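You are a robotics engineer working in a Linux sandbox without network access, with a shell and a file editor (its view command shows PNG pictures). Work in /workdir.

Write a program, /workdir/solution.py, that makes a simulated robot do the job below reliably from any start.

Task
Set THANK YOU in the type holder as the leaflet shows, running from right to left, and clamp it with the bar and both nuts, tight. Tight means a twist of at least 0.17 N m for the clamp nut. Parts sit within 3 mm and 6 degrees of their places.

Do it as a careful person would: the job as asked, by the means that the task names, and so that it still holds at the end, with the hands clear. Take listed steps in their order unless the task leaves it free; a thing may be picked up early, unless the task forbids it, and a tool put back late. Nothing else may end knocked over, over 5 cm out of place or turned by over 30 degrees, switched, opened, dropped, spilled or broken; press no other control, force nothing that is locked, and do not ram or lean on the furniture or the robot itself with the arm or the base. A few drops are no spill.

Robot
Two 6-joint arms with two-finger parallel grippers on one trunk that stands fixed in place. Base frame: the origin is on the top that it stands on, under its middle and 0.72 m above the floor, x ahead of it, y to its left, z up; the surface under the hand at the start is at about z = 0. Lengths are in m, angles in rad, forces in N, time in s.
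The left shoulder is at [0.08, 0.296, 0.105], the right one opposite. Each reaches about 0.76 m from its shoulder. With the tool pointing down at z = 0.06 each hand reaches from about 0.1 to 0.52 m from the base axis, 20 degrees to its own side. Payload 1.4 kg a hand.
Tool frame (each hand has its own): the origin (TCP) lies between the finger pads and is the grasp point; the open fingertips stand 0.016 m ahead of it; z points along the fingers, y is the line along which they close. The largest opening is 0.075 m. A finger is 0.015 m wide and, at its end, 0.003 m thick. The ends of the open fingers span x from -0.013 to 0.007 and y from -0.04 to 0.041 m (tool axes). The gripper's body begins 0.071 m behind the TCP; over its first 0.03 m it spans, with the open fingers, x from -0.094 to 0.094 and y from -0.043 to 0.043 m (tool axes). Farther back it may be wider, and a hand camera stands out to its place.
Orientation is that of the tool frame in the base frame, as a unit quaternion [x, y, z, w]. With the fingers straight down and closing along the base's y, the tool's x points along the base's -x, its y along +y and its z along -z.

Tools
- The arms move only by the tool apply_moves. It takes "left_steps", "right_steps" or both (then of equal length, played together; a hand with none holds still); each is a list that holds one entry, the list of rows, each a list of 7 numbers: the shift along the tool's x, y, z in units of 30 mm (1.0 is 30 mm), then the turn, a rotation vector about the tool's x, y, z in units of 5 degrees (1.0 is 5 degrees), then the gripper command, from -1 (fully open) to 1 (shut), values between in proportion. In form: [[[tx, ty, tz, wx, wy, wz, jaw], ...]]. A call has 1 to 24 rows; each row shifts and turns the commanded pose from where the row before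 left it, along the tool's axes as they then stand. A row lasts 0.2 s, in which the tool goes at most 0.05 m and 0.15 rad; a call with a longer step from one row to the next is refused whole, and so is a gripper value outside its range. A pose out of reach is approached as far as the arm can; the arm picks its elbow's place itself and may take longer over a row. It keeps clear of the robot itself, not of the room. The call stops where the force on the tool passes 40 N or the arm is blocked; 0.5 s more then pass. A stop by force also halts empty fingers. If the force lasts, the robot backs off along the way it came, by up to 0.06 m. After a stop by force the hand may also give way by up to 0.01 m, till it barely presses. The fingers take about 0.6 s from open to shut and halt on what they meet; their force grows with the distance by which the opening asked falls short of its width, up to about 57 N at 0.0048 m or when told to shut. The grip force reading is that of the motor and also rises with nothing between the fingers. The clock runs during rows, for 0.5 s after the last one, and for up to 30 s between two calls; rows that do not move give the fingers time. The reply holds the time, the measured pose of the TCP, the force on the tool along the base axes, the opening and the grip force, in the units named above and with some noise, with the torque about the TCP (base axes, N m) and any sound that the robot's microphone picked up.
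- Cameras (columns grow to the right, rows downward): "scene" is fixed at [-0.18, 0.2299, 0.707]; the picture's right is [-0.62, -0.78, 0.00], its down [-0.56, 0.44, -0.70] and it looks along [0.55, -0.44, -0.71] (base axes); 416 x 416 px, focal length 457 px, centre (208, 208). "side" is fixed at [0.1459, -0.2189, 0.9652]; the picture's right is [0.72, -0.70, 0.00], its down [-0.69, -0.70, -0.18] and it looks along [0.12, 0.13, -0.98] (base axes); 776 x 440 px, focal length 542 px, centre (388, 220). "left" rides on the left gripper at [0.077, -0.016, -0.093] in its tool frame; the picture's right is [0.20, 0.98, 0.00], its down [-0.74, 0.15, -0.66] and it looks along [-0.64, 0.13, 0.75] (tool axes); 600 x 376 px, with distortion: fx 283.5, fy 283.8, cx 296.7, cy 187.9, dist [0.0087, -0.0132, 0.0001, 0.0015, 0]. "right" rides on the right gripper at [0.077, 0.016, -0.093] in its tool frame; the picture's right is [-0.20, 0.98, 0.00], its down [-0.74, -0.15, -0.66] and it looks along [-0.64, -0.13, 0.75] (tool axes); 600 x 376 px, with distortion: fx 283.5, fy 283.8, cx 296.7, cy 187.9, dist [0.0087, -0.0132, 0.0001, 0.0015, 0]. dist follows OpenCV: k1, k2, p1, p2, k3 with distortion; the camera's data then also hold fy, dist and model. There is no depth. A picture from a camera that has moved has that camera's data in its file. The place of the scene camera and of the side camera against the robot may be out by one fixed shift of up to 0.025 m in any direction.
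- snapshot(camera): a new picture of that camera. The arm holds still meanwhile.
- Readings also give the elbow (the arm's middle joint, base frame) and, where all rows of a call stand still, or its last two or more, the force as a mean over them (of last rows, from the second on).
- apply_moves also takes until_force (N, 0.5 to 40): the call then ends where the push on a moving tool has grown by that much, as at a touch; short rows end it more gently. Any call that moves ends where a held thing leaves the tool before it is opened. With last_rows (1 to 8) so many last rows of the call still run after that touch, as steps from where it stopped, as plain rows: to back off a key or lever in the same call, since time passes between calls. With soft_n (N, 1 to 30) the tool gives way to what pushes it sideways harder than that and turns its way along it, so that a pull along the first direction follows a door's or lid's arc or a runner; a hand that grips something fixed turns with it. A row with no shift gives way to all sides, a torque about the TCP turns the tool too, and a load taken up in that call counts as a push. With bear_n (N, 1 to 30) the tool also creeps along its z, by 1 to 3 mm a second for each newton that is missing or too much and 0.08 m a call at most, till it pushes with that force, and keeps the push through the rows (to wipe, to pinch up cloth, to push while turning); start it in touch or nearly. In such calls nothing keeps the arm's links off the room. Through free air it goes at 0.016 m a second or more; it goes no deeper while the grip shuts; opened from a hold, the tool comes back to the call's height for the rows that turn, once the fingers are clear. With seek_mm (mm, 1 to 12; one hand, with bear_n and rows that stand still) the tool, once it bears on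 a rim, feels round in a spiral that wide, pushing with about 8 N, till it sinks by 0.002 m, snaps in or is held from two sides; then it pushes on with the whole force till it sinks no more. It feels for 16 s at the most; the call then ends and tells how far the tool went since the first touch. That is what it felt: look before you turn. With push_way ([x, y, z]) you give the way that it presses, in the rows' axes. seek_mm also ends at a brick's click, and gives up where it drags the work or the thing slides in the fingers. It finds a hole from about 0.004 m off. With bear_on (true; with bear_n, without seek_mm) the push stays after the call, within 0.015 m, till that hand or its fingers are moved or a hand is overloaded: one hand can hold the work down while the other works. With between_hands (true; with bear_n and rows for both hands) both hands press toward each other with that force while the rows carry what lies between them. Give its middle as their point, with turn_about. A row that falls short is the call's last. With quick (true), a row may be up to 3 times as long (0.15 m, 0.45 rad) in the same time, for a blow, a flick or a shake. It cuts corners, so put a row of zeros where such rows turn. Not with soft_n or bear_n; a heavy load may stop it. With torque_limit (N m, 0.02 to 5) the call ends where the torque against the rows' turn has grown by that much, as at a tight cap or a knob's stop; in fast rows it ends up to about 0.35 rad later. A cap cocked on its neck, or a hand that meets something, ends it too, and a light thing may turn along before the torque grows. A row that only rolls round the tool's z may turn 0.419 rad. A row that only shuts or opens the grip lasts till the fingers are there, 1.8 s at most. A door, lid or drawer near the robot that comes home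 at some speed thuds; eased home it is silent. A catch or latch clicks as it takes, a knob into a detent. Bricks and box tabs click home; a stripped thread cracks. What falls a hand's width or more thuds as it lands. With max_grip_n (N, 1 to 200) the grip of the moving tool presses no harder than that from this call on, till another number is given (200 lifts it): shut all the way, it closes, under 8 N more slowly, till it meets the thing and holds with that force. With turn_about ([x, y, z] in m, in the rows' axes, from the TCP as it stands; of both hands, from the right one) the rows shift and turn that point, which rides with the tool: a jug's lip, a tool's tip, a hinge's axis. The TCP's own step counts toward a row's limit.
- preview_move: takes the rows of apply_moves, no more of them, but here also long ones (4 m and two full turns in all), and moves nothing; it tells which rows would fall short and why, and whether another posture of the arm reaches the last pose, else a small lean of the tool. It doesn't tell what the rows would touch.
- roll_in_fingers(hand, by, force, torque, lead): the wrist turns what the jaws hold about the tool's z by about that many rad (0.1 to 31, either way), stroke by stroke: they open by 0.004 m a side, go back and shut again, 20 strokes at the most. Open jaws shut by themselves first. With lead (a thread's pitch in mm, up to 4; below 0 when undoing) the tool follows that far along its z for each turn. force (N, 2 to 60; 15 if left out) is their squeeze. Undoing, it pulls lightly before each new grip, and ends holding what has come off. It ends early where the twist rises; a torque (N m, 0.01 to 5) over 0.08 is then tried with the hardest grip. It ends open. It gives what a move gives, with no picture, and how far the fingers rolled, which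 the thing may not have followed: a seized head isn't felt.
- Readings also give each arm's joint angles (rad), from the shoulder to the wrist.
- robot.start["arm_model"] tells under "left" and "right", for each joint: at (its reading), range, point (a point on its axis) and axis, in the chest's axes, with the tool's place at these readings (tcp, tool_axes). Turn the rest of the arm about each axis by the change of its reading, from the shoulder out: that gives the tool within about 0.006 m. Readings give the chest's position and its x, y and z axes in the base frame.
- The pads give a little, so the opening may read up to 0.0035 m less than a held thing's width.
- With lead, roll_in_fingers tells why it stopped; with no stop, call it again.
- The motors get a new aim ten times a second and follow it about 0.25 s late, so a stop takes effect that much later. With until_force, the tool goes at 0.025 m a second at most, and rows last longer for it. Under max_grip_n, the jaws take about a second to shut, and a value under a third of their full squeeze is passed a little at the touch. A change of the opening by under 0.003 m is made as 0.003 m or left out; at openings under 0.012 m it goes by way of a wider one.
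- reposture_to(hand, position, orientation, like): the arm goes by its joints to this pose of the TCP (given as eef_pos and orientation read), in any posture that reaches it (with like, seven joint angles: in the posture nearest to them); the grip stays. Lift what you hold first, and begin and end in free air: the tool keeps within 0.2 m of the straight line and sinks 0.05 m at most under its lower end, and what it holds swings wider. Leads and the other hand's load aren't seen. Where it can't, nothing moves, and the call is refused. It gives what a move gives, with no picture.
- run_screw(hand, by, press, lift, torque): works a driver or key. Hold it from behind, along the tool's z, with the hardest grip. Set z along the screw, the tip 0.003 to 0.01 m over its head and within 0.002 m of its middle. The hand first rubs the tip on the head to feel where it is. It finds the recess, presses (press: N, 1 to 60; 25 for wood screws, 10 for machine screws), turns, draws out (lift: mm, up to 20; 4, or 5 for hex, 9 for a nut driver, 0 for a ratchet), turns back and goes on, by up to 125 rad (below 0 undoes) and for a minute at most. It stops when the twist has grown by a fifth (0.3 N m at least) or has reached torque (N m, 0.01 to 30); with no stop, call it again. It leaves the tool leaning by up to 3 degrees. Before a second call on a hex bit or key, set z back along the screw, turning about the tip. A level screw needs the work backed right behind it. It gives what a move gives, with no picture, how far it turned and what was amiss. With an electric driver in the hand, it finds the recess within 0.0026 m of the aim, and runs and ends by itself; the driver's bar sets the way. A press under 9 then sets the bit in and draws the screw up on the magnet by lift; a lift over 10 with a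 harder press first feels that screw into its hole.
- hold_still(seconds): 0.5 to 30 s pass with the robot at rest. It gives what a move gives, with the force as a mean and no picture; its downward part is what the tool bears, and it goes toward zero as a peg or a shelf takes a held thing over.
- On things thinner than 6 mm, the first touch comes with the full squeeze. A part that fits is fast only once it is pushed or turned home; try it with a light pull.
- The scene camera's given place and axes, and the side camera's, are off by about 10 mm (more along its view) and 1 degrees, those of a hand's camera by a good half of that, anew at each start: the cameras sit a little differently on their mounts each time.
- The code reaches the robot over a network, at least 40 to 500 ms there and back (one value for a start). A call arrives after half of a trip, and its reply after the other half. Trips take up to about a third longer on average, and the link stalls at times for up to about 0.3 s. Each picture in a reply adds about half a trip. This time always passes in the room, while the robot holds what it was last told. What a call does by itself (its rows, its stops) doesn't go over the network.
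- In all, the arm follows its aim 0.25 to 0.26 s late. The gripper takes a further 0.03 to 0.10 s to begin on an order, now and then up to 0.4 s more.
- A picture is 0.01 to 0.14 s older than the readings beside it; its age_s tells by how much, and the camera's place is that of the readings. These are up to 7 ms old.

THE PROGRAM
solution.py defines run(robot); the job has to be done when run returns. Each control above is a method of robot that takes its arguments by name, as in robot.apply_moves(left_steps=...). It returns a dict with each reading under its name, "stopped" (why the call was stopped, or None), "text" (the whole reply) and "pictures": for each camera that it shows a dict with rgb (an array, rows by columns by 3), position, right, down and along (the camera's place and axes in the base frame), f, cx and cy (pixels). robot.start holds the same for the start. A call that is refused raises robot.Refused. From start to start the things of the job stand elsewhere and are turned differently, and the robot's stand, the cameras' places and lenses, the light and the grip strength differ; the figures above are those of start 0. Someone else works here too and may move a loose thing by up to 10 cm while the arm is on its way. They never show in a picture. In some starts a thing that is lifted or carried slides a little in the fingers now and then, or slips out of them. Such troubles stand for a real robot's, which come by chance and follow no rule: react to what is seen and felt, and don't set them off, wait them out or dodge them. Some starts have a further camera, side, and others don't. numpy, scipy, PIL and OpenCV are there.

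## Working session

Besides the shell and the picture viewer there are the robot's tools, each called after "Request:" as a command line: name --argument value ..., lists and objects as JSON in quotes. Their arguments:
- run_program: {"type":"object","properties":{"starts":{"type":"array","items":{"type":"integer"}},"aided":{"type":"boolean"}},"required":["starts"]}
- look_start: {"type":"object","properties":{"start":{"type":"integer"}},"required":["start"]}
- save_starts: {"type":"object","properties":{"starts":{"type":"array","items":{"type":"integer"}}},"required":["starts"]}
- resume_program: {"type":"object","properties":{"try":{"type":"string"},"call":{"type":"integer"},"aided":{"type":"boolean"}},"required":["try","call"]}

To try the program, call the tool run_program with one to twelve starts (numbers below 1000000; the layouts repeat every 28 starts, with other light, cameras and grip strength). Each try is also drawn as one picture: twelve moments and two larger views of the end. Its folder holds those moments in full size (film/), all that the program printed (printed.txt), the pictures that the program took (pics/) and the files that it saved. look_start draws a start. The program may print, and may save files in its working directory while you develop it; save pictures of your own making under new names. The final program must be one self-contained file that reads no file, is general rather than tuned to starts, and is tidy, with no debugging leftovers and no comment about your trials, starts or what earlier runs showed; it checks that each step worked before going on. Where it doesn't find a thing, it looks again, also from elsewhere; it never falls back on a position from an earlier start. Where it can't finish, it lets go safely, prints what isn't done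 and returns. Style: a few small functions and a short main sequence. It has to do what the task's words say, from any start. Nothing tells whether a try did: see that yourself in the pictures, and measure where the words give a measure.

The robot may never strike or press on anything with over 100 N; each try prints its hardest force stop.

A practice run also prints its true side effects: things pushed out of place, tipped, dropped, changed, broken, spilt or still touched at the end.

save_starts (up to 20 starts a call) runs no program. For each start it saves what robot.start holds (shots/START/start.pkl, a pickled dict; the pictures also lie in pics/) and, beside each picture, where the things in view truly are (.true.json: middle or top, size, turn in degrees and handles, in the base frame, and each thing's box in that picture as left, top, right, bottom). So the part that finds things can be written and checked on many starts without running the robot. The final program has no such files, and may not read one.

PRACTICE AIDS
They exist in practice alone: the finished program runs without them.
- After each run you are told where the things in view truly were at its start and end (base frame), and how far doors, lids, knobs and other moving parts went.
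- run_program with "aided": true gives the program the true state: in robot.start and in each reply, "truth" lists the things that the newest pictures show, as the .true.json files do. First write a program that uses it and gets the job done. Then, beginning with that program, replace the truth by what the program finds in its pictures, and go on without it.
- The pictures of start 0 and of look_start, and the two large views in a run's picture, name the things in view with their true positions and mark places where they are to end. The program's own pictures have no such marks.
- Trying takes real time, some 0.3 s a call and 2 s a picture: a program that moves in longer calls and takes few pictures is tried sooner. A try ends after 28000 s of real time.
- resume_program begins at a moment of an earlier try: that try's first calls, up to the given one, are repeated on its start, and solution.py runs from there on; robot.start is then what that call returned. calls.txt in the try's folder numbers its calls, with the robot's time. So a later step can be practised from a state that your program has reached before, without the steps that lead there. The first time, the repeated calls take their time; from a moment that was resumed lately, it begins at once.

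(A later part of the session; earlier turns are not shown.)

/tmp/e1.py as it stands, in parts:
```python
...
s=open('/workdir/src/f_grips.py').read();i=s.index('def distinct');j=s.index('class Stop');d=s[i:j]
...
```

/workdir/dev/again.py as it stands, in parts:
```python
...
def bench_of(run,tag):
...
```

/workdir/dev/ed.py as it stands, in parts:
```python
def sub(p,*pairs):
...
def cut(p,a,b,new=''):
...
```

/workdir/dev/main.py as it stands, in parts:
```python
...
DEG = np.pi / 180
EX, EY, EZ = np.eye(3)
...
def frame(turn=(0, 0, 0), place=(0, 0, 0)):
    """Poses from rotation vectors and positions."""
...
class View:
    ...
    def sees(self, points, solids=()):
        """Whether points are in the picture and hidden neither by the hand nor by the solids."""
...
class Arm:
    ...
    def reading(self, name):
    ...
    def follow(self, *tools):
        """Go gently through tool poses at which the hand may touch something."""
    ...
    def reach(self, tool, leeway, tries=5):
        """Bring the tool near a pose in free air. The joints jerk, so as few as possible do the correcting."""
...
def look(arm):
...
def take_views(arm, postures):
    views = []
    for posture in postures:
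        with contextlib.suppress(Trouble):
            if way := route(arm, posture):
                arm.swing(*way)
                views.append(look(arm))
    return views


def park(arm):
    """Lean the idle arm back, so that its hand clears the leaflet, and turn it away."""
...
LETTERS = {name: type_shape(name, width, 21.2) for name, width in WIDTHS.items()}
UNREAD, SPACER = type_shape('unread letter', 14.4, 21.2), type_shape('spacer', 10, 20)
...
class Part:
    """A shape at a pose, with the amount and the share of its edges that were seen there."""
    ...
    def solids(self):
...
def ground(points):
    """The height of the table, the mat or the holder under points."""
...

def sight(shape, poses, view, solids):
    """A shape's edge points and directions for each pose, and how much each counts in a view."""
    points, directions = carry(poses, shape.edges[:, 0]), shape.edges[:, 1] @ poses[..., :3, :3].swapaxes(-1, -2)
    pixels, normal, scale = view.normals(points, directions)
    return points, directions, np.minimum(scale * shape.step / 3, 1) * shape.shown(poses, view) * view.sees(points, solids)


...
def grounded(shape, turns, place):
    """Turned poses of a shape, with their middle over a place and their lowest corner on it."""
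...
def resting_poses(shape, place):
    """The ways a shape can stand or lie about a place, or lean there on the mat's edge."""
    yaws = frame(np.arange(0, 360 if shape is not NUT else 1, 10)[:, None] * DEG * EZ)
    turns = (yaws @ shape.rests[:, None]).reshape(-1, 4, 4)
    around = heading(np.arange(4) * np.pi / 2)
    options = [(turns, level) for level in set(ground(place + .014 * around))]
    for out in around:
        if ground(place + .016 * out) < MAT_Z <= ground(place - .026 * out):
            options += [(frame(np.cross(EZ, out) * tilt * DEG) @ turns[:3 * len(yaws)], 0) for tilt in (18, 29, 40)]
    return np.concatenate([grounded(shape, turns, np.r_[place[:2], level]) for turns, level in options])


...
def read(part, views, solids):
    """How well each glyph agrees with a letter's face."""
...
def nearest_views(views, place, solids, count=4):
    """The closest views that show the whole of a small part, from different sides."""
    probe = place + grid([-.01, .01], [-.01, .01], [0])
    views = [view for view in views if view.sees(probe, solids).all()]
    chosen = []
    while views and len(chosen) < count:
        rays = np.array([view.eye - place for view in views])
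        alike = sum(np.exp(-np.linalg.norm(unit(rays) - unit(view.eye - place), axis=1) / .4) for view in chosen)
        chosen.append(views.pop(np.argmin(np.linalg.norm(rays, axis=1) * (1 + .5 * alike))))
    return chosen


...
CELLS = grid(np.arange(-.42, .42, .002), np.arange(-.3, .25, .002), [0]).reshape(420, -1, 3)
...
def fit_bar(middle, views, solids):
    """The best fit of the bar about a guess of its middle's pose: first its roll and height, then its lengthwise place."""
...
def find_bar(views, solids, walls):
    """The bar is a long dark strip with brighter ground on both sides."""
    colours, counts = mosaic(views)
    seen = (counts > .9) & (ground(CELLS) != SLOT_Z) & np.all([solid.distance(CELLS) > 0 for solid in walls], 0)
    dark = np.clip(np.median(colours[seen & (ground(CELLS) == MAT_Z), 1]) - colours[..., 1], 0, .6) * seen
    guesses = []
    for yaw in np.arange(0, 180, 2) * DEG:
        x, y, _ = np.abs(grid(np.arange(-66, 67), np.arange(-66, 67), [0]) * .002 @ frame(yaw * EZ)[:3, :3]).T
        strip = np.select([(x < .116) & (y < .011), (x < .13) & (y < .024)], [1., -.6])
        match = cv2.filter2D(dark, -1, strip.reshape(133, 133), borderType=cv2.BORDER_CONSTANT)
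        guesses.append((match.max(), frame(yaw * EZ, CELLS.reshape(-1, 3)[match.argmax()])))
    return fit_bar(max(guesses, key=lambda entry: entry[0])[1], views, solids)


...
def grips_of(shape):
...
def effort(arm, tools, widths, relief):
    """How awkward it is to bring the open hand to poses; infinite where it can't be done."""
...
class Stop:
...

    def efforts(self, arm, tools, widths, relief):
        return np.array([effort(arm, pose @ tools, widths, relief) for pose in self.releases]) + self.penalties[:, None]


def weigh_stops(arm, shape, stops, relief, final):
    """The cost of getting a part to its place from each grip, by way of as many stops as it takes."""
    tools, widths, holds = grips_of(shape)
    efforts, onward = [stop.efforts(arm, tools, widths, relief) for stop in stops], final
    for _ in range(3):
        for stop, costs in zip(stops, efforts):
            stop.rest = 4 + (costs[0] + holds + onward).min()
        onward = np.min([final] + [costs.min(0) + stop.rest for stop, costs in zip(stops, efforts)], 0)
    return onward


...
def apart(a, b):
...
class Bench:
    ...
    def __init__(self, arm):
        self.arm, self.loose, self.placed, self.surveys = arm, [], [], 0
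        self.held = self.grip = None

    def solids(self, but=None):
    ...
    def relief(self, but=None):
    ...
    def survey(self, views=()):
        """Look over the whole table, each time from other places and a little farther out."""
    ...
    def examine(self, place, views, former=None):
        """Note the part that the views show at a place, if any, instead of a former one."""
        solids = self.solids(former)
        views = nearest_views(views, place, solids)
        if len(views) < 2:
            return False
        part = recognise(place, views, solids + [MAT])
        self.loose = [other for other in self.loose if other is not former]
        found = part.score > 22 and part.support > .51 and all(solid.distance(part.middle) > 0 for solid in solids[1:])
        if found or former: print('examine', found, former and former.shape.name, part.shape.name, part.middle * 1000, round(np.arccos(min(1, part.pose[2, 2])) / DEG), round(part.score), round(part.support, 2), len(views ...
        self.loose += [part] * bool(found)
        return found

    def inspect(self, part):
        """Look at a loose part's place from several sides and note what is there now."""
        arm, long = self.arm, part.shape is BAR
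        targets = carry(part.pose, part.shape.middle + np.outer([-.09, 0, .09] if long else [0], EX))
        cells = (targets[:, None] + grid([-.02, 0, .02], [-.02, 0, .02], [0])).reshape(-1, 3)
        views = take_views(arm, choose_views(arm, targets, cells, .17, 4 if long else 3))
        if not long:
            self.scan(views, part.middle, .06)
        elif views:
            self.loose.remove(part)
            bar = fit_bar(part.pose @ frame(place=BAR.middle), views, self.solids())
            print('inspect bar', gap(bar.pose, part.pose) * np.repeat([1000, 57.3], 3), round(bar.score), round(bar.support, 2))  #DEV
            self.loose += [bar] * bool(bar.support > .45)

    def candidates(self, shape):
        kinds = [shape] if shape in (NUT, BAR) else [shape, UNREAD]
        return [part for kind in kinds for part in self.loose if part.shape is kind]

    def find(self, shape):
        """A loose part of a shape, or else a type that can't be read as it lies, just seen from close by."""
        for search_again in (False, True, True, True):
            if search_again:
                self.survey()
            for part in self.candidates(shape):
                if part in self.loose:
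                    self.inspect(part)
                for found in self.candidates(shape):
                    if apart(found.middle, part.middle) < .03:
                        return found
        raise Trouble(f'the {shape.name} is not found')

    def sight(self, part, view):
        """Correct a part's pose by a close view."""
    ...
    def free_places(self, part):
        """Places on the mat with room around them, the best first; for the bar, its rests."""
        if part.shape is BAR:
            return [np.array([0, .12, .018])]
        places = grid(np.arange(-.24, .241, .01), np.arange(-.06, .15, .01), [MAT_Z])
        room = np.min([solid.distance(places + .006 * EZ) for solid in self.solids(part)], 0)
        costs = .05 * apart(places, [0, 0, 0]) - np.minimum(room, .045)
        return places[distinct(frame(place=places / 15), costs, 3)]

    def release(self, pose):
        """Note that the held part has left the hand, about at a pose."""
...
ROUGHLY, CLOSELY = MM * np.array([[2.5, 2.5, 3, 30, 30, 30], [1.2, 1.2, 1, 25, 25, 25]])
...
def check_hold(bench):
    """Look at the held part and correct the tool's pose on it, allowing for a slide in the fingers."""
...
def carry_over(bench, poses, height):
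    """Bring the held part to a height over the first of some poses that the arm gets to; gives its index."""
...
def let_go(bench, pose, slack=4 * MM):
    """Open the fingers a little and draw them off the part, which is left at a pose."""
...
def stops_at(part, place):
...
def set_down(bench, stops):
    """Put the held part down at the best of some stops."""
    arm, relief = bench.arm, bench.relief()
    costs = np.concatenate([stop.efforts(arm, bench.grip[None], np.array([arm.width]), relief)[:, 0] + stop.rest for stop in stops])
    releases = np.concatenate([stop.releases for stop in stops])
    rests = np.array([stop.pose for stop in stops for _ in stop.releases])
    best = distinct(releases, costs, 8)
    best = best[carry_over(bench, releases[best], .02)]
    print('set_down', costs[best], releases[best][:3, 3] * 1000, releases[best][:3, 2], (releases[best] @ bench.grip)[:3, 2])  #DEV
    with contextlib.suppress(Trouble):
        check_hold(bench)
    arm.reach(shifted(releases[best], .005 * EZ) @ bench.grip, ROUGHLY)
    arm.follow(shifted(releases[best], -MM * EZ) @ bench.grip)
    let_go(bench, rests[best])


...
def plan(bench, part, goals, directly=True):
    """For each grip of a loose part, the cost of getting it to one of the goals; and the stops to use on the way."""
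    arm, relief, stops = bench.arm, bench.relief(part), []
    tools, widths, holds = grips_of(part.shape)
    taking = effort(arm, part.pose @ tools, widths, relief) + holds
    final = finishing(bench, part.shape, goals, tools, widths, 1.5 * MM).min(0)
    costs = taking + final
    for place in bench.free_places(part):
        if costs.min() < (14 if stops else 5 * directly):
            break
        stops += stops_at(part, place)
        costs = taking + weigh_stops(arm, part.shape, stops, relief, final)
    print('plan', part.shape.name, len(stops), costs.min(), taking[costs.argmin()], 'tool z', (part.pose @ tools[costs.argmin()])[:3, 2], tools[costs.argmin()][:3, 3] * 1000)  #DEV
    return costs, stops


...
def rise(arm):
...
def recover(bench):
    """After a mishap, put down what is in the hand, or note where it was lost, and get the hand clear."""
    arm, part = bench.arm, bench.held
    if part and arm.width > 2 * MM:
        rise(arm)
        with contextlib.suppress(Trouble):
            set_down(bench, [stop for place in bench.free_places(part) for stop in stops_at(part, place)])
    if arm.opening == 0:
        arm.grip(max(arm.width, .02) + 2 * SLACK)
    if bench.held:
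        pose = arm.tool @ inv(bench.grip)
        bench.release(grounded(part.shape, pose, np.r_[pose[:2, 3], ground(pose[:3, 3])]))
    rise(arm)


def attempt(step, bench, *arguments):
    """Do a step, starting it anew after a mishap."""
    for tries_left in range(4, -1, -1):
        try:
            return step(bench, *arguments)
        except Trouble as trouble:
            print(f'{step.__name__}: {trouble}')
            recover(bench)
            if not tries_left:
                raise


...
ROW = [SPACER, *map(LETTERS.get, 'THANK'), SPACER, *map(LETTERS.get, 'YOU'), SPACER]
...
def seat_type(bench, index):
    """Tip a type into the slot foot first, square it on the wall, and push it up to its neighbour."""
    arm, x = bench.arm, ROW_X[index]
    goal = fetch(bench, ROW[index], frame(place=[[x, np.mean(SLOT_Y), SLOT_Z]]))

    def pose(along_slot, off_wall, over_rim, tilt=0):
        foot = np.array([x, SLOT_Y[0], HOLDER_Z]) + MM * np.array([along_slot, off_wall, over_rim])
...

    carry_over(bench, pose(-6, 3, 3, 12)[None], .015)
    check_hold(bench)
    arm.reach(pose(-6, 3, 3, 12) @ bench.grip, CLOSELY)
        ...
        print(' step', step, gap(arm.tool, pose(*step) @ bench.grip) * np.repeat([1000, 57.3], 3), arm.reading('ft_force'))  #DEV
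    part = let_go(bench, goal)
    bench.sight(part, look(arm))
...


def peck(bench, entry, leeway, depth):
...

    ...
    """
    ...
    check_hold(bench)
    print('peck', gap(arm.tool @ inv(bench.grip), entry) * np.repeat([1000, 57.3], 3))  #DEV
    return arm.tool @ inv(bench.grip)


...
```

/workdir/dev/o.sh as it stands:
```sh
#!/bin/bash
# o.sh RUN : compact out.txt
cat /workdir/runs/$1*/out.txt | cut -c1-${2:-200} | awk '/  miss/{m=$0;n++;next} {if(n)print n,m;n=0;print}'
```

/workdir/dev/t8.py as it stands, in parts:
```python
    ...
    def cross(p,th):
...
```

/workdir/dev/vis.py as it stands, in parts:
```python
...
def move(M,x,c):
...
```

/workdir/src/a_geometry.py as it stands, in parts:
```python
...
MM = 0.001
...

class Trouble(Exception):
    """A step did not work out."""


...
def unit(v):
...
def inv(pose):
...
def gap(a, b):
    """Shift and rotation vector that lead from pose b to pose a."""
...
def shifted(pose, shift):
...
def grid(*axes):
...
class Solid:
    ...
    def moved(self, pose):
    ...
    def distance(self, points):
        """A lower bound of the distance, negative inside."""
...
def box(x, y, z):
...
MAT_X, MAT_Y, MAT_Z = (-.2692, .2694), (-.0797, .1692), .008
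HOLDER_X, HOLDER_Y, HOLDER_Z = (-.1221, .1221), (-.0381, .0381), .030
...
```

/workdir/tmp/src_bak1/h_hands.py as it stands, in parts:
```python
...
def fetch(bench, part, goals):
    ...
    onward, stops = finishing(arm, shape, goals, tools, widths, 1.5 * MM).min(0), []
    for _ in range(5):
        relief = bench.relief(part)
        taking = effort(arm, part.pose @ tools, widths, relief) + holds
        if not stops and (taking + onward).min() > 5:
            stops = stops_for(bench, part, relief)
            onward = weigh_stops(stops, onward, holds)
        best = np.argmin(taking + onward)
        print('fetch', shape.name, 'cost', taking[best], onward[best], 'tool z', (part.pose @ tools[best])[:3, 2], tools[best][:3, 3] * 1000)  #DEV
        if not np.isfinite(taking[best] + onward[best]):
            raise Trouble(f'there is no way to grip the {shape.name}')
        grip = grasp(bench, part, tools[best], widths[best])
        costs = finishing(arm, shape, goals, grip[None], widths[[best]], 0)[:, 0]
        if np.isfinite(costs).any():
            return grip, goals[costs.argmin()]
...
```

```bash
cd /workdir/dev; cat > /tmp/q.py <<'E'
from again import *
from main import *
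import time,cProfile
b=bench_of('031_start49',2);b.loose.pop()
for shape in (SPACER,LETTERS['K']):
  tools,widths,holds=grips_of(shape)
  for place in ([.16,.02,.008],[-.05,.06,.008],[.28,0,0],[0,-.12,0]):
   print(shape.name,place);relief=b.relief()
   for k,rest in enumerate(shape.rests):
    out=[]
    for yaw in range(0,360,30):
        p=Part(shape,grounded(shape,frame(yaw*DEG*EZ)@rest,np.array(place)))
        t=effort(b.arm,p.pose@tools,widths,relief)+holds
        out.append(t.min())
    print(k,np.array(out).round(1),flush=True)
E
time OMP_NUM_THREADS=1 timeout 500 python3 -c "exec(open('/tmp/q.py').read())" | cut -c1-150
```

```text
spacer [0.16, 0.02, 0.008]
0 [0. 0. 0. 0. 0. 0. 0. 0. 0. 0. 0. 0.]
1 [0.2 0.2 0.2 0.2 0.4 0.4 0.4 0.4 0.4 0.4 0.4 0.2]
2 [0.4 0.4 0.4 0.4 0.4 0.2 0.2 0.2 0.2 0.2 0.4 0.4]
3 [0.1 0.1 0.1 0.1 0.1 0.1 0.1 0.1 0.1 0.1 0.1 0.1]
4 [0.1 0.1 0.1 0.1 0.1 0.1 0.1 0.1 0.1 0.1 0.1 0.1]
5 [0.1 0.1 0.1 0.1 0.1 0.1 0.1 0.1 0.1 0.1 0.1 0.1]
spacer [-0.05, 0.06, 0.008]
0 [0. 0. 0. 0. 0. 0. 0. 0. 0. 0. 0. 0.]
1 [0.4 0.2 0.2 0.2 0.2 1.7 0.4 1.8 inf 1.9 2.7 0.4]
2 [0.4 0.4 2.8 1.9 inf 1.8 0.4 1.7 0.2 0.2 0.2 0.2]
3 [0.1 0.1 0.1 0.2 0.2 0.1 0.1 0.1 0.2 0.2 0.1 0.1]
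4 [0.1 0.1 0.1 0.1 0.8 0.1 0.1 0.1 0.8 0.1 0.1 0.1]
5 [0.1 0.1 0.1 0.1 0.1 0.1 0.1 0.1 0.1 0.1 0.1 0.1]
spacer [0.28, 0, 0]
0 [0.2 0.  0.  0.2 0.  0.  0.2 0.  0.  0.2 0.  0. ]
1 [1.  2.4 inf 3.5 inf inf inf inf inf 1.2 6.2 1.2]
2 [inf inf inf 3.5 inf 1.7 1.  1.7 inf 1.2 inf inf]
3 [0.5 4.7 1.6 0.3 1.8 inf 0.5 4.  1.  0.2 1.2 inf]
4 [3.1 2.6 2.  0.7 3.  3.  3.  2.2 0.5 0.1 1.4 3.3]
5 [0.5 0.1 0.1 0.2 0.2 0.2 0.2 0.1 0.1 0.3 0.5 0.5]
spacer [0, -0.12, 0]
0 [0. 0. 0. 0. 0. 0. 0. 0. 0. 0. 0. 0.]
1 [0.2 0.2 0.2 0.2 0.2 0.2 0.2 0.4 0.4 0.4 0.4 0.2]
2 [0.2 0.4 0.4 0.4 0.4 0.2 0.2 0.2 0.2 0.2 0.2 0.2]
3 [0.1 0.1 0.1 0.1 0.1 0.1 0.1 0.1 0.1 0.1 0.1 0.1]
4 [0.1 0.1 0.1 0.1 0.1 0.1 0.1 0.1 0.1 0.1 0.1 0.1]
5 [0.1 0.1 0.1 0.1 0.1 0.1 0.1 0.1 0.1 0.1 0.1 0.1]
K [0.16, 0.02, 0.008]
0 [0. 0. 0. 0. 0. 0. 0. 0. 0. 0. 0. 0.]
1 [0.  0.  0.  0.  0.1 0.1 0.1 0.1 0.1 0.1 0.1 0. ]
2 [0.1 0.1 0.1 0.1 0.1 0.  0.  0.  0.  0.  0.  0. ]
3 [0.  0.  0.  0.  0.1 0.  0.  0.  0.  0.  0.  0. ]
4 [0.1 0.1 0.1 0.1 0.1 0.1 0.1 0.1 0.1 0.1 0.1 0.1]
5 [0.1 0.1 0.1 0.1 0.1 0.1 0.1 0.1 0.1 0.1 0.1 0.1]
K [-0.05, 0.06, 0.008]
0 [0. 0. 0. 0. 0. 0. 0. 0. 0. 0. 0. 0.]
1 [0.1 0.2 0.  0.  0.  1.3 0.1 1.6 inf 1.6 3.8 0.3]
2 [0.1 0.4 3.8 1.6 inf 1.6 0.1 1.3 0.  0.  0.  0.2]
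3 [0.1 0.1 0.  0.  0.  0.1 0.1 0.1 0.  0.  0.  0.1]
4 [0.1 0.1 0.1 0.8 0.8 0.1 0.1 0.1 0.8 0.8 0.1 0.1]
5 [0.1 0.1 0.8 0.8 0.1 0.1 0.1 0.1 0.1 0.8 0.8 0.1]
K [0.28, 0, 0]
0 [0.2 0.  0.  0.2 0.  0.  0.2 0.  0.  0.2 0.  0. ]
1 [0.2 1.8 inf 2.4 inf inf 5.1 inf inf 0.4 4.6 1. ]
2 [5.1 inf inf 2.4 inf 1.8 0.2 1.  5.1 0.4 inf inf]
3 [0.3 4.7 1.6 0.3 2.2 inf 0.3 4.8 1.2 0.2 1.7 inf]
4 [1.5 1.2 0.5 0.5 1.4 1.4 1.4 0.8 0.2 0.2 1.3 1.8]
5 [0.3 0.1 0.1 0.2 0.2 0.2 0.2 0.1 0.1 0.3 0.3 0.3]
K [0, -0.12, 0]
0 [0. 0. 0. 0. 0. 0. 0. 0. 0. 0. 0. 0.]
1 [0.  0.  0.  0.  0.  0.  0.  0.1 0.1 0.1 0.1 0. ]
2 [0.  0.1 0.1 0.1 0.1 0.  0.  0.  0.  0.  0.  0. ]
3 [0. 0. 0. 0. 0. 0. 0. 0. 0. 0. 0. 0.]
4 [0.1 0.1 0.1 0.1 0.1 0.1 0.1 0.1 0.1 0.1 0.1 0.1]
5 [0.1 0.1 0.1 0.1 0.1 0.1 0.1 0.1 0.1 0.1 0.1 0.1]
real	0m25.556s
user	0m25.296s
sys	0m0.250s
```

```bash
cd /workdir/dev; python3 - <<'E'
from ed import *
sub('a_geometry.py','''class Trouble(Exception):
    """A step did not work out."""
''','''class Failure(Exception):
    """The job can't be finished."""


class Trouble(Failure):
    """A step did not work out, but may be tried again."""
''')
cut('e_parts.py','    guesses = []\n    for yaw in np.arange(0, 180, 2)',None,'''    best, yaws = np.zeros((2,) + dark.shape)
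    for yaw in np.arange(0, 180, 2) * DEG:
        x, y, _ = np.abs(grid(np.arange(-66, 67), np.arange(-66, 67), [0]) * .002 @ frame(yaw * EZ)[:3, :3]).T
        strip = np.select([(x < .116) & (y < .011), (x < .13) & (y < .024)], [1., -.6])
        match = cv2.filter2D(dark, -1, strip.reshape(133, 133), borderType=cv2.BORDER_CONSTANT)
        yaws, best = np.where(match > best, yaw, yaws), np.maximum(match, best)
    bars = []
    for _ in range(3):
        guess = frame(yaws.flat[best.argmax()] * EZ, CELLS.reshape(-1, 3)[best.argmax()])
        best[box((-.13, .13), (-.025, .025), (-1, 1)).moved(guess).distance(CELLS) < 0] = 0
        bars.append(fit_bar(guess, views, solids))
    print('bars', [(bar.middle * 1000, round(bar.score)) for bar in bars])  #DEV
    return max(bars, key=lambda bar: bar.score)
''')
sub('e_parts.py','''    views = [view for view in views if view.sees(probe, solids).all()]''','''    views = [view for view in views if view.sees(probe).all() and view.sees(probe + .006 * EZ, solids).mean() > .4]''',
'''        alike = sum(np.exp(-np.linalg.norm(unit(rays) - unit(view.eye - place), axis=1) / .4) for view in chosen)
        chosen.append(views.pop(np.argmin(np.linalg.norm(rays, axis=1) * (1 + .5 * alike))))''',
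'''        alike = sum(np.exp(-np.linalg.norm(unit(rays) - unit(view.eye - place), axis=1) / .4) for view in chosen)
        hidden = np.array([1 - view.sees(probe, solids).mean() for view in views])
        chosen.append(views.pop(np.argmin(np.linalg.norm(rays, axis=1) * (1 + .5 * alike + 2 * hidden))))''',
'''        if ground(place + .016 * out) < MAT_Z <= ground(place - .026 * out):
            options += [(frame(np.cross(EZ, out) * tilt * DEG) @ turns[:3 * len(yaws)], 0) for tilt in (18, 29, 40)]''',
'''        level = ground(place + np.outer([.004, .016], out)).min()
        if level < ground(place - np.outer([.013, .026], out)).max():
            options += [(frame(np.cross(EZ, out) * tilt * DEG) @ turns[:3 * len(yaws)], level) for tilt in (18, 29, 40)]''')
sub('d_motion.py','''                views.append(look(arm))
    return views
''','''                views.append(look(arm))
    if len(views) < 2:
        raise Trouble('the arm gets to no place to look from')
    return views
''')
sub('f_grips.py','''    def efforts(self, arm, tools, widths, relief):
        return np.array([effort(arm, pose @ tools, widths, relief) for pose in self.releases]) + self.penalties[:, None]


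def weigh_stops(arm, shape, stops, relief, final):
    """The cost of getting a part to its place from each grip, by way of as many stops as it takes."""
    tools, widths, holds = grips_of(shape)
    efforts, onward = [stop.efforts(arm, tools, widths, relief) for stop in stops], final
''','''    def efforts(self, arm, tools, widths, relief):
        return np.array([effort(arm, pose @ tools, widths, relief) for pose in self.releases]) + self.penalties[:, None]


def weigh_stops(stops, efforts, holds, final):
    """The cost of getting a part to its place from each grip, by way of as many stops as it takes."""
    onward = final
''')
sub('h_hands.py','''    arm, relief, stops = bench.arm, bench.relief(part), []''','''    arm, relief, stops, efforts = bench.arm, bench.relief(part), [], []''',
'''        costs = taking + weigh_stops(arm, part.shape, stops, relief, final)''','''        efforts += [stop.efforts(arm, tools, widths, relief) for stop in stops[len(efforts):]]
        costs = taking + weigh_stops(stops, efforts, holds, final)''',
'''        if costs.min() < (14 if stops else 5 * directly):''','''        if costs.min() < (14 if stops else 5 * directly) or np.isinf(taking).all():''',
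'''    arm.follow(shifted(releases[best], -MM * EZ) @ bench.grip)
''','''    if gap(bench.carried, releases[best])[2] > .011:
        bench.doubtful.append(releases[best][:3, 3])
        raise Trouble('something is in the way')
    arm.follow(shifted(releases[best], -2 * MM * EZ) @ bench.grip)
''',
'''    if part and arm.width > 2 * MM:
        rise(arm)
        with contextlib.suppress(Trouble):
            set_down(bench, [stop for place in bench.free_places(part) for stop in stops_at(part, place)])
''','''    for _ in range(3):
        if bench.held and arm.width > 2 * MM:
            rise(arm)
            with contextlib.suppress(Trouble):
                set_down(bench, [stop for place in bench.free_places(part) for stop in stops_at(part, place)])
''',
'''        pose = arm.tool @ inv(bench.grip)
        bench.release(grounded(part.shape, pose, np.r_[pose[:2, 3], ground(pose[:3, 3])]))''','''        place = bench.carried[:3, 3]
        bench.release(grounded(part.shape, bench.carried, np.r_[place[:2], ground(place)]))''')
sub('g_bench.py','''        self.arm, self.loose, self.placed, self.surveys = arm, [], [], 0
        self.held = self.grip = None
''','''        self.arm, self.loose, self.placed, self.doubtful, self.surveys = arm, [], [], [], 0
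        self.held = self.grip = None

    @property
    def carried(self):
        """The pose of the held part."""
        return self.arm.tool @ inv(self.grip)
''',
'''        self.loose += [part] * bool(found)
        return found
''','''        if found:
            self.loose.append(part)
        elif former:
            self.doubtful.append(place)
        return found
''',
'''        elif views:
''','''        else:
''',
'''        return [part for kind in kinds for part in self.loose if part.shape is kind]
''','''        return sorted((part for kind in kinds for part in self.loose if part.shape is kind), key=lambda part: ground(part.middle) <= MAT_Z)
''',
'''        room = np.min([solid.distance(places + .006 * EZ) for solid in self.solids(part)], 0)
''','''        room = np.min([solid.distance(places + .006 * EZ) for solid in self.solids(part)] +
                      [np.maximum(apart(places, place) - .015, .02) for place in self.doubtful], 0)
''')
cut('g_bench.py','        for search_again in','    def sight(','''        for _ in range(5):
            count = len(self.loose)
            for part in self.candidates(shape)[:1]:
                with contextlib.suppress(Trouble):
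                    self.inspect(part)
                for found in self.candidates(shape):
                    if apart(found.middle, part.middle) < .06:
                        return found
            if len(self.loose) < count or not self.candidates(shape):
                self.survey()
        raise Failure(f'the {shape.name} is not found')

''')
cut('i_job.py','    carry_over(bench, pose(-6, 3, 3, 12)','    part = let_go(bench, goal)','''    def move(*steps):
        for step in steps:
            arm.follow(pose(*step) @ bench.grip)
            print(' step', step, gap(arm.tool, pose(*step) @ bench.grip) * np.repeat([1000, 57.3], 3), arm.reading('ft_force'))  #DEV

    side = 1 if index == len(ROW) - 1 else -6
    carry_over(bench, pose(-6, 3, 3, 14)[None], .015)
    for _ in range(6):
        check_hold(bench)
        arm.reach(pose(-6, 3, 3, 14) @ bench.grip, CLOSELY)
        check_hold(bench)
        move(*[(2, 3, 3, 14)] * (side > 0), (side, 3, -4.5, 14), (side, -2, -6, 14), (side, -1.5, -6), (side, -.5, -8.5))
        if bench.carried[2, 3] < HOLDER_Z - .004:
            break
        print('RETRY')  #DEV
        move((side, 0, 8))
    else:
        raise Trouble(f'the {ROW[index].name} does not go into the slot')
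    move((3, 0, -8), (0, 0, -9.5))
''')
sub('i_job.py','gap(arm.tool @ inv(bench.grip), entry)','gap(bench.carried, entry)','return arm.tool @ inv(bench.grip)','return bench.carried',
'''    except Trouble as trouble:
        print(f'Stopped, as {trouble}. Not''','''    except Failure as failure:
        print(f'Stopped, as {failure}. Not''')
E
python3 build.py main; python3 -m pyflakes main.py 2>/dev/null | head; python3 -c "import main"
```

```text
1719 lines
```

Request:
run_program --starts '[58,59,61,64,47,48,54,34]'

```text
start 58: the program ran to its end; ended at 1930 s after 1066 calls; force stops 1, the hardest at 40 N; side effects: none; picture: runs/032_start58/film.png
truly, at the start (base frame, m): type holder middle [0.29, -0.25, 0.025], turned -90.0 degrees; blank spacer middle [0.115, -0.095, 0.01], turned 32.0 degrees; letter t type middle [0.352, -0.529, 0.012], turned -93.0 degrees; letter h type middle [0.304, -0.09, 0.02], turned -4.0 degrees; letter a type middle [0.229, -0.405, 0.02], turned -81.0 degrees; letter n type middle [0.368, -0.42, 0.02], turned -90.0 degrees; letter k type middle [0.308, -0.03, 0.02], turned -90.0 degrees; blank spacer middle [0.368, -0.03, 0.018], turned -90.0 degrees; letter y type middle [0.254, -0.545, 0.007], turned -8.0 degrees; letter o type middle [0.251, -0.095, 0.02], turned 3.0 degrees; letter u type middle [0.372, -0.141, 0.02], turned -36.0 degrees; blank spacer middle [0.389, -0.532, 0.005], turned -102.0 degrees; clamp bar middle [0.41, -0.25, 0.024], turned -90.0 degrees; clamp nut middle [0.427, -0.1, 0.012], turned 117.0 degrees; clamp nut middle [0.434, -0.454, 0.012], turned -2.0 degrees; foil type project board middle [0.335, -0.25, 0.009], turned -90.0 degrees
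truly, at the end (base frame, m): type holder middle [0.29, -0.25, 0.025], turned -90.0 degrees; blank spacer middle [0.287, -0.319, 0.03], turned -90.0 degrees; letter t type middle [0.287, -0.308, 0.032], turned -90.0 degrees; letter h type middle [0.287, -0.294, 0.032], turned -90.0 degrees; letter a type middle [0.287, -0.279, 0.032], turned -90.0 degrees; letter n type middle [0.287, -0.263, 0.032], turned -90.0 degrees; letter k type middle [0.287, -0.249, 0.032], turned -90.0 degrees; blank spacer middle [0.287, -0.237, 0.03], turned -90.0 degrees; letter y type middle [0.287, -0.225, 0.032], turned -90.0 degrees; letter o type middle [0.288, -0.21, 0.032], turned -90.0 degrees; letter u type middle [0.288, -0.194, 0.032], turned -90.0 degrees; blank spacer middle [0.288, -0.182, 0.03], turned -90.0 degrees; clamp bar middle [0.268, -0.251, 0.036], turned 90.0 degrees; clamp nut middle [0.268, -0.354, 0.038], turned 142.0 degrees; clamp nut middle [0.268, -0.146, 0.038], turned -74.0 degrees; foil type project board middle [0.335, -0.25, 0.009], turned -90.0 degrees
real 2594 cpu 209 | [1066] THANK YOU is set and clamped.

start 59: the program did not end by itself; ended at 92 s after 65 calls; force stops 0; side effects: none; picture: runs/032_start59/film.png
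truly, at the start (base frame, m): type holder middle [0.311, -0.113, 0.025], turned -45.0 degrees; blank spacer middle [0.139, -0.081, 0.005], turned 29.0 degrees; letter t type middle [0.567, -0.258, 0.015], turned 56.0 degrees; letter h type middle [0.195, 0.002, 0.02], turned 107.0 degrees; letter a type middle [0.4, -0.24, 0.02], turned -2.0 degrees; letter n type middle [0.47, -0.157, 0.02], turned 64.0 degrees; letter k type middle [0.168, 0.055, 0.02], turned -45.0 degrees; blank spacer middle [0.21, 0.097, 0.018], turned -45.0 degrees; letter y type middle [0.465, -0.375, 0.012], turned -148.0 degrees; letter o type middle [0.161, -0.023, 0.02], turned -45.0 degrees; letter u type middle [0.282, 0.028, 0.02], turned -50.0 degrees; blank spacer middle [0.563, -0.182, 0.018], turned 76.0 degrees; clamp bar middle [0.396, -0.028, 0.024], turned -45.0 degrees; clamp nut middle [0.332, 0.125, 0.004], turned 46.0 degrees; clamp nut middle [0.499, -0.08, 0.012], turned 159.0 degrees; foil type project board middle [0.343, -0.081, 0.009], turned -45.0 degrees
truly, at the end (base frame, m): type holder middle [0.311, -0.113, 0.025], turned -45.0 degrees; blank spacer middle [0.139, -0.081, 0.005], turned 29.0 degrees; letter t type middle [0.567, -0.258, 0.015], turned 56.0 degrees; letter h type middle [0.195, 0.002, 0.02], turned 107.0 degrees; letter a type middle [0.4, -0.24, 0.02], turned -2.0 degrees; letter n type middle [0.47, -0.157, 0.02], turned 64.0 degrees; letter k type middle [0.168, 0.055, 0.02], turned -45.0 degrees; blank spacer middle [0.21, 0.097, 0.018], turned -45.0 degrees; letter y type middle [0.465, -0.375, 0.012], turned -148.0 degrees; letter o type middle [0.161, -0.023, 0.02], turned -45.0 degrees; letter u type middle [0.282, 0.028, 0.02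], turned -50.0 degrees; blank spacer middle [0.563, -0.182, 0.018], turned 76.0 degrees; clamp bar middle [0.396, -0.028, 0.024], turned -45.0 degrees; clamp nut middle [0.332, 0.125, 0.004], turned 46.0 degrees; clamp nut middle [0.499, -0.08, 0.012], turned 159.0 degrees; foil type project board middle [0.343, -0.081, 0.009], turned -45.0 degrees

start 61: the program ran to its end; ended at 1019 s after 461 calls; force stops 0; side effects: none; picture: runs/032_start61/film.png
truly, at the start (base frame, m): type holder middle [0.311, -0.113, 0.025], turned -45.0 degrees; blank spacer middle [0.116, -0.121, 0.01], turned 152.0 degrees; letter t type middle [0.555, -0.271, 0.007], turned 135.0 degrees; letter h type middle [0.203, 0.019, 0.02], turned -45.0 degrees; letter a type middle [0.383, -0.269, 0.02], turned -44.0 degrees; letter n type middle [0.515, -0.149, 0.02], turned 127.0 degrees; letter k type middle [0.168, 0.055, 0.02], turned -45.0 degrees; blank spacer middle [0.244, 0.237, 0.01], turned 114.0 degrees; letter y type middle [0.414, -0.287, 0.02], turned 177.0 degrees; letter o type middle [0.185, -0.029, 0.02], turned 54.0 degrees; letter u type middle [0.267, 0.054, 0.02], turned -3.0 degrees; blank spacer middle [0.498, -0.268, 0.018], turned 12.0 degrees; clamp bar middle [0.417, -0.026, 0.023], turned -22.0 degrees; clamp nut middle [0.327, 0.134, 0.004], turned -108.0 degrees; clamp nut middle [0.53, -0.097, 0.012], turned 92.0 degrees; foil type project board middle [0.343, -0.081, 0.009], turned -45.0 degrees
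truly, at the end (base frame, m): type holder middle [0.311, -0.113, 0.025], turned -45.0 degrees; blank spacer middle [0.116, -0.121, 0.01], turned 152.0 degrees; letter t type middle [0.555, -0.271, 0.007], turned 135.0 degrees; letter h type middle [0.203, 0.019, 0.02], turned -45.0 degrees; letter a type middle [0.383, -0.269, 0.02], turned -44.0 degrees; letter n type middle [0.515, -0.149, 0.02], turned 127.0 degrees; letter k type middle [0.168, 0.055, 0.02], turned -45.0 degrees; blank spacer middle [0.244, 0.237, 0.01], turned 114.0 degrees; letter y type middle [0.414, -0.287, 0.02], turned 177.0 degrees; letter o type middle [0.185, -0.029, 0.02], turned 54.0 degrees; letter u type middle [0.267, 0.054, 0.02], turned -3.0 degrees; blank spacer middle [0.358, -0.164, 0.03], turned -45.0 degrees; clamp bar middle [0.417, -0.026, 0.023], turned -22.0 degrees; clamp nut middle [0.327, 0.134, 0.004], turned -108.0 degrees; clamp nut middle [0.53, -0.097, 0.012], turned 92.0 degrees; foil type project board middle [0.343, -0.081, 0.009], turned -45.0 degrees
real 1252 cpu 357 | [461] Stopped, as the T is not found. Not done: the T at place 2 from the right, the H at place 3 from the right, the A at place 4 from the right, the N at place 5 from the right, the K at place 6 fro

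start 64: the program ran to its end; ended at 380 s after 167 calls; force stops 0; side effects: none; picture: runs/032_start64/film.png
truly, at the start (base frame, m): type holder middle [0.311, -0.113, 0.025], turned -45.0 degrees; blank spacer middle [0.101, -0.129, 0.01], turned -128.0 degrees; letter t type middle [0.506, -0.257, 0.02], turned 37.0 degrees; letter h type middle [0.203, 0.019, 0.02], turned -45.0 degrees; letter a type middle [0.39, -0.287, 0.02], turned -30.0 degrees; letter n type middle [0.491, -0.192, 0.02], turned 166.0 degrees; letter k type middle [0.168, 0.055, 0.02], turned -45.0 degrees; blank spacer middle [0.278, 0.205, 0.01], turned 7.0 degrees; letter y type middle [0.437, -0.299, 0.02], turned -45.0 degrees; letter o type middle [0.18, -0.026, 0.02], turned -18.0 degrees; letter u type middle [0.271, 0.047, 0.02], turned 64.0 degrees; blank spacer middle [0.478, -0.325, 0.018], turned -173.0 degrees; clamp bar middle [0.439, 0.002, 0.014], turned -52.0 degrees; clamp nut middle [0.279, 0.112, 0.012], turned -45.0 degrees; clamp nut middle [0.535, -0.174, 0.012], turned 77.0 degrees; foil type project board middle [0.343, -0.081, 0.009], turned -45.0 degrees
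truly, at the end (base frame, m): type holder middle [0.311, -0.113, 0.025], turned -45.0 degrees; blank spacer middle [0.348, -0.153, 0.025], turned -134.0 degrees; letter t type middle [0.506, -0.257, 0.02], turned 37.0 degrees; letter h type middle [0.203, 0.019, 0.02], turned -45.0 degrees; letter a type middle [0.39, -0.287, 0.02], turned -30.0 degrees; letter n type middle [0.491, -0.192, 0.02], turned 166.0 degrees; letter k type middle [0.168, 0.055, 0.02], turned -45.0 degrees; blank spacer middle [0.278, 0.205, 0.01], turned 7.0 degrees; letter y type middle [0.437, -0.299, 0.02], turned -45.0 degrees; letter o type middle [0.18, -0.026, 0.02], turned -18.0 degrees; letter u type middle [0.271, 0.047, 0.02], turned 64.0 degrees; blank spacer middle [0.478, -0.325, 0.018], turned -173.0 degrees; clamp bar middle [0.439, 0.002, 0.014], turned -52.0 degrees; clamp nut middle [0.279, 0.112, 0.012], turned -45.0 degrees; clamp nut middle [0.535, -0.174, 0.012], turned 77.0 degrees; foil type project board middle [0.343, -0.081, 0.009], turned -45.0 degrees
real 579 cpu 101 | [167] Stopped, as there is no way to grip the spacer. Not done: the spacer at place 1 from the right, the T at place 2 from the right, the H at place 3 from the right, the A at place 4 from the right,

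start 47: the program ran to its end; ended at 1269 s after 734 calls; force stops 0; side effects: none; picture: runs/032_start47/film.png
truly, at the start (base frame, m): type holder middle [0.311, -0.113, 0.025], turned -45.0 degrees; blank spacer middle [0.084, -0.112, 0.01], turned 124.0 degrees; letter t type middle [0.513, -0.232, 0.02], turned -126.0 degrees; letter h type middle [0.206, -0.006, 0.02], turned -108.0 degrees; letter a type middle [0.401, -0.263, 0.02], turned -45.0 degrees; letter n type middle [0.434, -0.13, 0.02], turned -94.0 degrees; letter k type middle [0.168, 0.055, 0.02], turned -45.0 degrees; blank spacer middle [0.21, 0.097, 0.018], turned -45.0 degrees; letter y type middle [0.437, -0.299, 0.02], turned -45.0 degrees; letter o type middle [0.161, -0.061, 0.02], turned -112.0 degrees; letter u type middle [0.268, 0.057, 0.02], turned -90.0 degrees; blank spacer middle [0.605, -0.174, 0.018], turned 60.0 degrees; clamp bar middle [0.454, -0.033, 0.018], turned -28.0 degrees; clamp nut middle [0.291, 0.093, 0.012], turned -26.0 degrees; clamp nut middle [0.517, -0.118, 0.012], turned -155.0 degrees; foil type project board middle [0.343, -0.081, 0.009], turned -45.0 degrees
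truly, at the end (base frame, m): type holder middle [0.311, -0.113, 0.025], turned -45.0 degrees; blank spacer middle [0.084, -0.112, 0.01], turned 124.0 degrees; letter t type middle [0.35, -0.156, 0.032], turned -45.0 degrees; letter h type middle [0.34, -0.146, 0.032], turned -45.0 degrees; letter a type middle [0.329, -0.135, 0.032], turned -45.0 degrees; letter n type middle [0.319, -0.124, 0.032], turned -45.0 degrees; letter k type middle [0.308, -0.114, 0.032], turned -45.0 degrees; blank spacer middle [0.358, -0.164, 0.03], turned -45.0 degrees; letter y type middle [0.292, -0.097, 0.032], turned -45.0 degrees; letter o type middle [0.281, -0.087, 0.032], turned -45.0 degrees; letter u type middle [0.27, -0.076, 0.032], turned -45.0 degrees; blank spacer middle [0.3, -0.105, 0.03], turned -45.0 degrees; clamp bar middle [0.455, -0.033, 0.018], turned -27.0 degrees; clamp nut middle [0.291, 0.093, 0.012], turned -26.0 degrees; clamp nut middle [0.517, -0.118, 0.012], turned -155.0 degrees; foil type project board middle [0.343, -0.081, 0.009], turned -45.0 degrees
real 1640 cpu 187 | [734] Stopped, as right hand out of reach, approached as far as the arm can. Not done: the spacer at place 11 from the right, the bar, the right nut, the left nut.

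start 48: the program ran to its end; ended at 2147 s after 1097 calls; force stops 0; side effects: none; picture: runs/032_start48/film.png
truly, at the start (base frame, m): type holder middle [0.311, -0.113, 0.025], turned -45.0 degrees; blank spacer middle [0.14, -0.07, 0.014], turned -52.0 degrees; letter t type middle [0.51, -0.269, 0.02], turned -94.0 degrees; letter h type middle [0.203, 0.019, 0.02], turned -45.0 degrees; letter a type middle [0.401, -0.263, 0.02], turned -45.0 degrees; letter n type middle [0.439, -0.142, 0.02], turned 68.0 degrees; letter k type middle [0.168, 0.055, 0.02], turned -45.0 degrees; blank spacer middle [0.21, 0.097, 0.018], turned -45.0 degrees; letter y type middle [0.437, -0.299, 0.02], turned -45.0 degrees; letter o type middle [0.161, -0.023, 0.02], turned -45.0 degrees; letter u type middle [0.246, 0.062, 0.02], turned -45.0 degrees; blank spacer middle [0.566, -0.176, 0.018], turned 135.0 degrees; clamp bar middle [0.449, -0.016, 0.018], turned -60.0 degrees; clamp nut middle [0.279, 0.112, 0.012], turned -45.0 degrees; clamp nut middle [0.52, -0.122, 0.012], turned 19.0 degrees; foil type project board middle [0.343, -0.081, 0.009], turned -45.0 degrees
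truly, at the end (base frame, m): type holder middle [0.312, -0.114, 0.025], turned -45.0 degrees; blank spacer middle [0.262, -0.067, 0.03], turned -45.0 degrees; letter t type middle [0.35, -0.156, 0.032], turned -45.0 degrees; letter h type middle [0.34, -0.146, 0.032], turned -45.0 degrees; letter a type middle [0.33, -0.135, 0.032], turned -45.0 degrees; letter n type middle [0.319, -0.125, 0.032], turned -45.0 degrees; letter k type middle [0.309, -0.114, 0.032], turned -45.0 degrees; blank spacer middle [0.358, -0.164, 0.03], turned -45.0 degrees; letter y type middle [0.292, -0.097, 0.032], turned -45.0 degrees; letter o type middle [0.282, -0.087, 0.032], turned -45.0 degrees; letter u type middle [0.271, -0.076, 0.032], turned -45.0 degrees; blank spacer middle [0.3, -0.106, 0.03], turned -45.0 degrees; clamp bar middle [0.296, -0.128, 0.036], turned 135.0 degrees; clamp nut middle [0.223, -0.055, 0.038], turned -83.0 degrees; clamp nut middle [0.369, -0.203, 0.038], turned -1.0 degrees; foil type project board middle [0.343, -0.082, 0.009], turned -45.0 degrees
real 2882 cpu 176 | [1097] THANK YOU is set and clamped.

start 54: the program ran to its end; ended at 3539 s after 1973 calls; force stops 0; side effects: none; picture: runs/032_start54/film.png
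truly, at the start (base frame, m): type holder middle [0.311, -0.113, 0.025], turned -45.0 degrees; blank spacer middle [0.088, -0.081, 0.01], turned -6.0 degrees; letter t type middle [0.504, -0.318, 0.016], turned 34.0 degrees; letter h type middle [0.206, -0.005, 0.02], turned -137.0 degrees; letter a type middle [0.425, -0.26, 0.02], turned 45.0 degrees; letter n type middle [0.455, -0.157, 0.02], turned -162.0 degrees; letter k type middle [0.168, 0.055, 0.02], turned -45.0 degrees; blank spacer middle [0.28, 0.192, 0.01], turned 23.0 degrees; letter y type middle [0.443, -0.321, 0.02], turned 138.0 degrees; letter o type middle [0.161, -0.023, 0.02], turned -45.0 degrees; letter u type middle [0.266, 0.057, 0.02], turned -120.0 degrees; blank spacer middle [0.582, -0.169, 0.018], turned 7.0 degrees; clamp bar middle [0.447, 0.001, 0.011], turned -45.0 degrees; clamp nut middle [0.29, 0.092, 0.012], turned -163.0 degrees; clamp nut middle [0.476, -0.114, 0.012], turned -45.0 degrees; foil type project board middle [0.343, -0.081, 0.009], turned -45.0 degrees
truly, at the end (base frame, m): type holder middle [0.312, -0.113, 0.025], turned -45.0 degrees; blank spacer middle [0.359, -0.164, 0.03], turned -45.0 degrees; letter t type middle [0.35, -0.156, 0.032], turned -45.0 degrees; letter h type middle [0.341, -0.146, 0.032], turned -45.0 degrees; letter a type middle [0.33, -0.135, 0.032], turned -45.0 degrees; letter n type middle [0.319, -0.124, 0.032], turned -45.0 degrees; letter k type middle [0.309, -0.114, 0.032], turned -45.0 degrees; blank spacer middle [0.3, -0.105, 0.03], turned -45.0 degrees; letter y type middle [0.292, -0.097, 0.032], turned -45.0 degrees; letter o type middle [0.282, -0.086, 0.032], turned -45.0 degrees; letter u type middle [0.271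, -0.076, 0.032], turned -45.0 degrees; blank spacer middle [0.262, -0.067, 0.03], turned -45.0 degrees; clamp bar middle [0.296, -0.129, 0.036], turned -45.0 degrees; clamp nut middle [0.223, -0.055, 0.038], turned 73.0 degrees; foil type project board middle [0.343, -0.081, 0.009], turned -45.0 degrees; foil type leaflet middle [0.552, 0.098, 0.133], turned -47.0 degrees
real 4469 cpu 609 | [1973] THANK YOU is set and clamped.

start 34: the program ran to its end; ended at 2198 s after 1102 calls; force stops 0; side effects: none; picture: runs/032_start34/film.png
truly, at the start (base frame, m): type holder middle [0.311, -0.184, 0.025], turned -45.0 degrees; blank spacer middle [0.113, -0.111, 0.01], turned 29.0 degrees; letter t type middle [0.478, -0.389, 0.02], turned -78.0 degrees; letter h type middle [0.21, -0.072, 0.02], turned 91.0 degrees; letter a type middle [0.401, -0.334, 0.02], turned -45.0 degrees; letter n type middle [0.465, -0.236, 0.02], turned 115.0 degrees; letter k type middle [0.168, -0.016, 0.02], turned -45.0 degrees; blank spacer middle [0.21, 0.027, 0.018], turned -45.0 degrees; letter y type middle [0.433, -0.399, 0.02], turned -33.0 degrees; letter o type middle [0.161, -0.094, 0.02], turned -45.0 degrees; letter u type middle [0.281, -0.062, 0.02], turned -21.0 degrees; blank spacer middle [0.546, -0.303, 0.018], turned 62.0 degrees; clamp bar middle [0.396, -0.099, 0.024], turned -45.0 degrees; clamp nut middle [0.279, 0.042, 0.012], turned -45.0 degrees; clamp nut middle [0.545, -0.18, 0.012], turned -161.0 degrees; foil type project board middle [0.343, -0.152, 0.009], turned -45.0 degrees
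truly, at the end (base frame, m): type holder middle [0.311, -0.184, 0.025], turned -45.0 degrees; blank spacer middle [0.3, -0.176, 0.03], turned -45.0 degrees; letter t type middle [0.35, -0.227, 0.032], turned -45.0 degrees; letter h type middle [0.34, -0.217, 0.032], turned -45.0 degrees; letter a type middle [0.329, -0.206, 0.032], turned -45.0 degrees; letter n type middle [0.319, -0.195, 0.032], turned -45.0 degrees; letter k type middle [0.308, -0.185, 0.032], turned -45.0 degrees; blank spacer middle [0.358, -0.235, 0.03], turned -45.0 degrees; letter y type middle [0.292, -0.168, 0.032], turned -45.0 degrees; letter o type middle [0.281, -0.157, 0.032], turned -45.0 degrees; letter u type middle [0.27, -0.147, 0.032], turned -45.0 degrees; blank spacer middle [0.262, -0.138, 0.03], turned -45.0 degrees; clamp bar middle [0.295, -0.199, 0.036], turned -45.0 degrees; clamp nut middle [0.223, -0.126, 0.038], turned -55.0 degrees; clamp nut middle [0.369, -0.274, 0.038], turned -171.0 degrees; foil type project board middle [0.343, -0.152, 0.009], turned -45.0 degrees
real 2819 cpu 249 | [1102] THANK YOU is set and clamped.
```

```bash
cd /workdir; cat > dev/w.sh <<'E'
#!/bin/bash
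# w.sh RUN from to [width]: part of compact out.txt
/workdir/dev/o.sh $1 ${4:-150} | awk -v a=$2 -v b=$3 '{match($0,/\[[0-9]+\]/);n=substr($0,RSTART+1,RLENGTH-2)+0; if(n>=a&&n<=b)print}'
E
cat > dev/s.sh <<'E'
#!/bin/bash
# s.sh RUNNO: mishaps of all starts in a run
for d in /workdir/runs/$1_start*; do echo "== ${d##*/} $(grep -c RETRY $d/out.txt) retries, $(grep -c set_down $d/out.txt) set_downs, $(grep -c '] bars' $d/out.txt) surveys, $(grep -c '] peck' $d/out.txt) pecks, cp: $(grep CHECKP $d/out.txt | awk '{printf $5" "}')"; grep -E '^\[[0-9]+\] (seat_type|lay_bar|clamp|Stopped|THANK)|Error' $d/out.txt | cut -c1-130; done
E
chmod +x dev/*.sh; dev/s.sh 032; cat runs/032_start59/printed.txt | tail -5; tail -3 runs/032_start59/out.txt; ls runs/032_start58/pics | wc -l; dmesg 2>/dev/null | tail -5
```

```text
== 032_start34 0 retries, 2 set_downs, 2 surveys, 4 pecks, cp: 71 114 159 306 348 393 439 515 554 590 633 682 739 921 
[1102] THANK YOU is set and clamped.
== 032_start47 6 retries, 3 set_downs, 1 surveys, 0 pecks, cp: 65 138 181 218 294 370 420 531 569 613 656 
[435] seat_type: right hand out of reach, approached as far as the arm can
[671] seat_type: right hand out of reach, approached as far as the arm can
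[687] seat_type: right hand out of reach, approached as far as the arm can
[703] seat_type: right hand out of reach, approached as far as the arm can
[717] seat_type: right hand out of reach, approached as far as the arm can
[732] seat_type: right hand out of reach, approached as far as the arm can
[734] Stopped, as right hand out of reach, approached as far as the arm can. Not done: the spacer at place 11 from the right, the 
== 032_start48 1 retries, 5 set_downs, 1 surveys, 3 pecks, cp: 65 106 145 188 223 337 383 472 508 546 588 627 724 905 
[1097] THANK YOU is set and clamped.
== 032_start54 7 retries, 12 set_downs, 7 surveys, 6 pecks, cp: 65 116 214 256 326 366 408 680 816 900 958 1487 1606 1799 
[484] seat_type: a pose is out of reach
[524] seat_type: a pose is out of reach
[617] seat_type: a pose is out of reach
[693] seat_type: the Y is not where it was
[971] seat_type: the spacer is not where it was
[1139] seat_type: the spacer is not where it was
[1228] seat_type: the spacer is not where it was
[1973] THANK YOU is set and clamped.
== 032_start58 0 retries, 5 set_downs, 1 surveys, 4 pecks, cp: 67 110 152 225 262 302 345 389 483 521 558 662 727 893 
[176] seat_type: stopped in row 3 (right hand): the force on the tool passed its limit at 40 N (the readings are from after the st
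[1066] THANK YOU is set and clamped.
== 032_start59 0 retries, 0 set_downs, 1 surveys, 0 pecks, cp: 
== 032_start61 0 retries, 0 set_downs, 6 surveys, 0 pecks, cp: 65 110 
[461] Stopped, as the T is not found. Not done: the T at place 2 from the right, the H at place 3 from the right, the A at place 4
== 032_start64 2 retries, 0 set_downs, 1 surveys, 0 pecks, cp: 65 
[124] seat_type: the spacer is not where it was
[134] seat_type: there is no way to grip the spacer
[145] seat_type: there is no way to grip the spacer
[155] seat_type: there is no way to grip the spacer
[166] seat_type: there is no way to grip the spacer
[167] Stopped, as there is no way to grip the spacer. Not done: the spacer at place 1 from the right, the T at place 2 from the ri
[65] examine True None U [-120.29   79.51   18.98] 0 129 0.8 3
[65] examine True None T [282.96  78.36  14.82] 26 90 0.69 4
[65] examine True None unread letter [293.43 -75.9   11.43] 90 60 0.68 3
430
```

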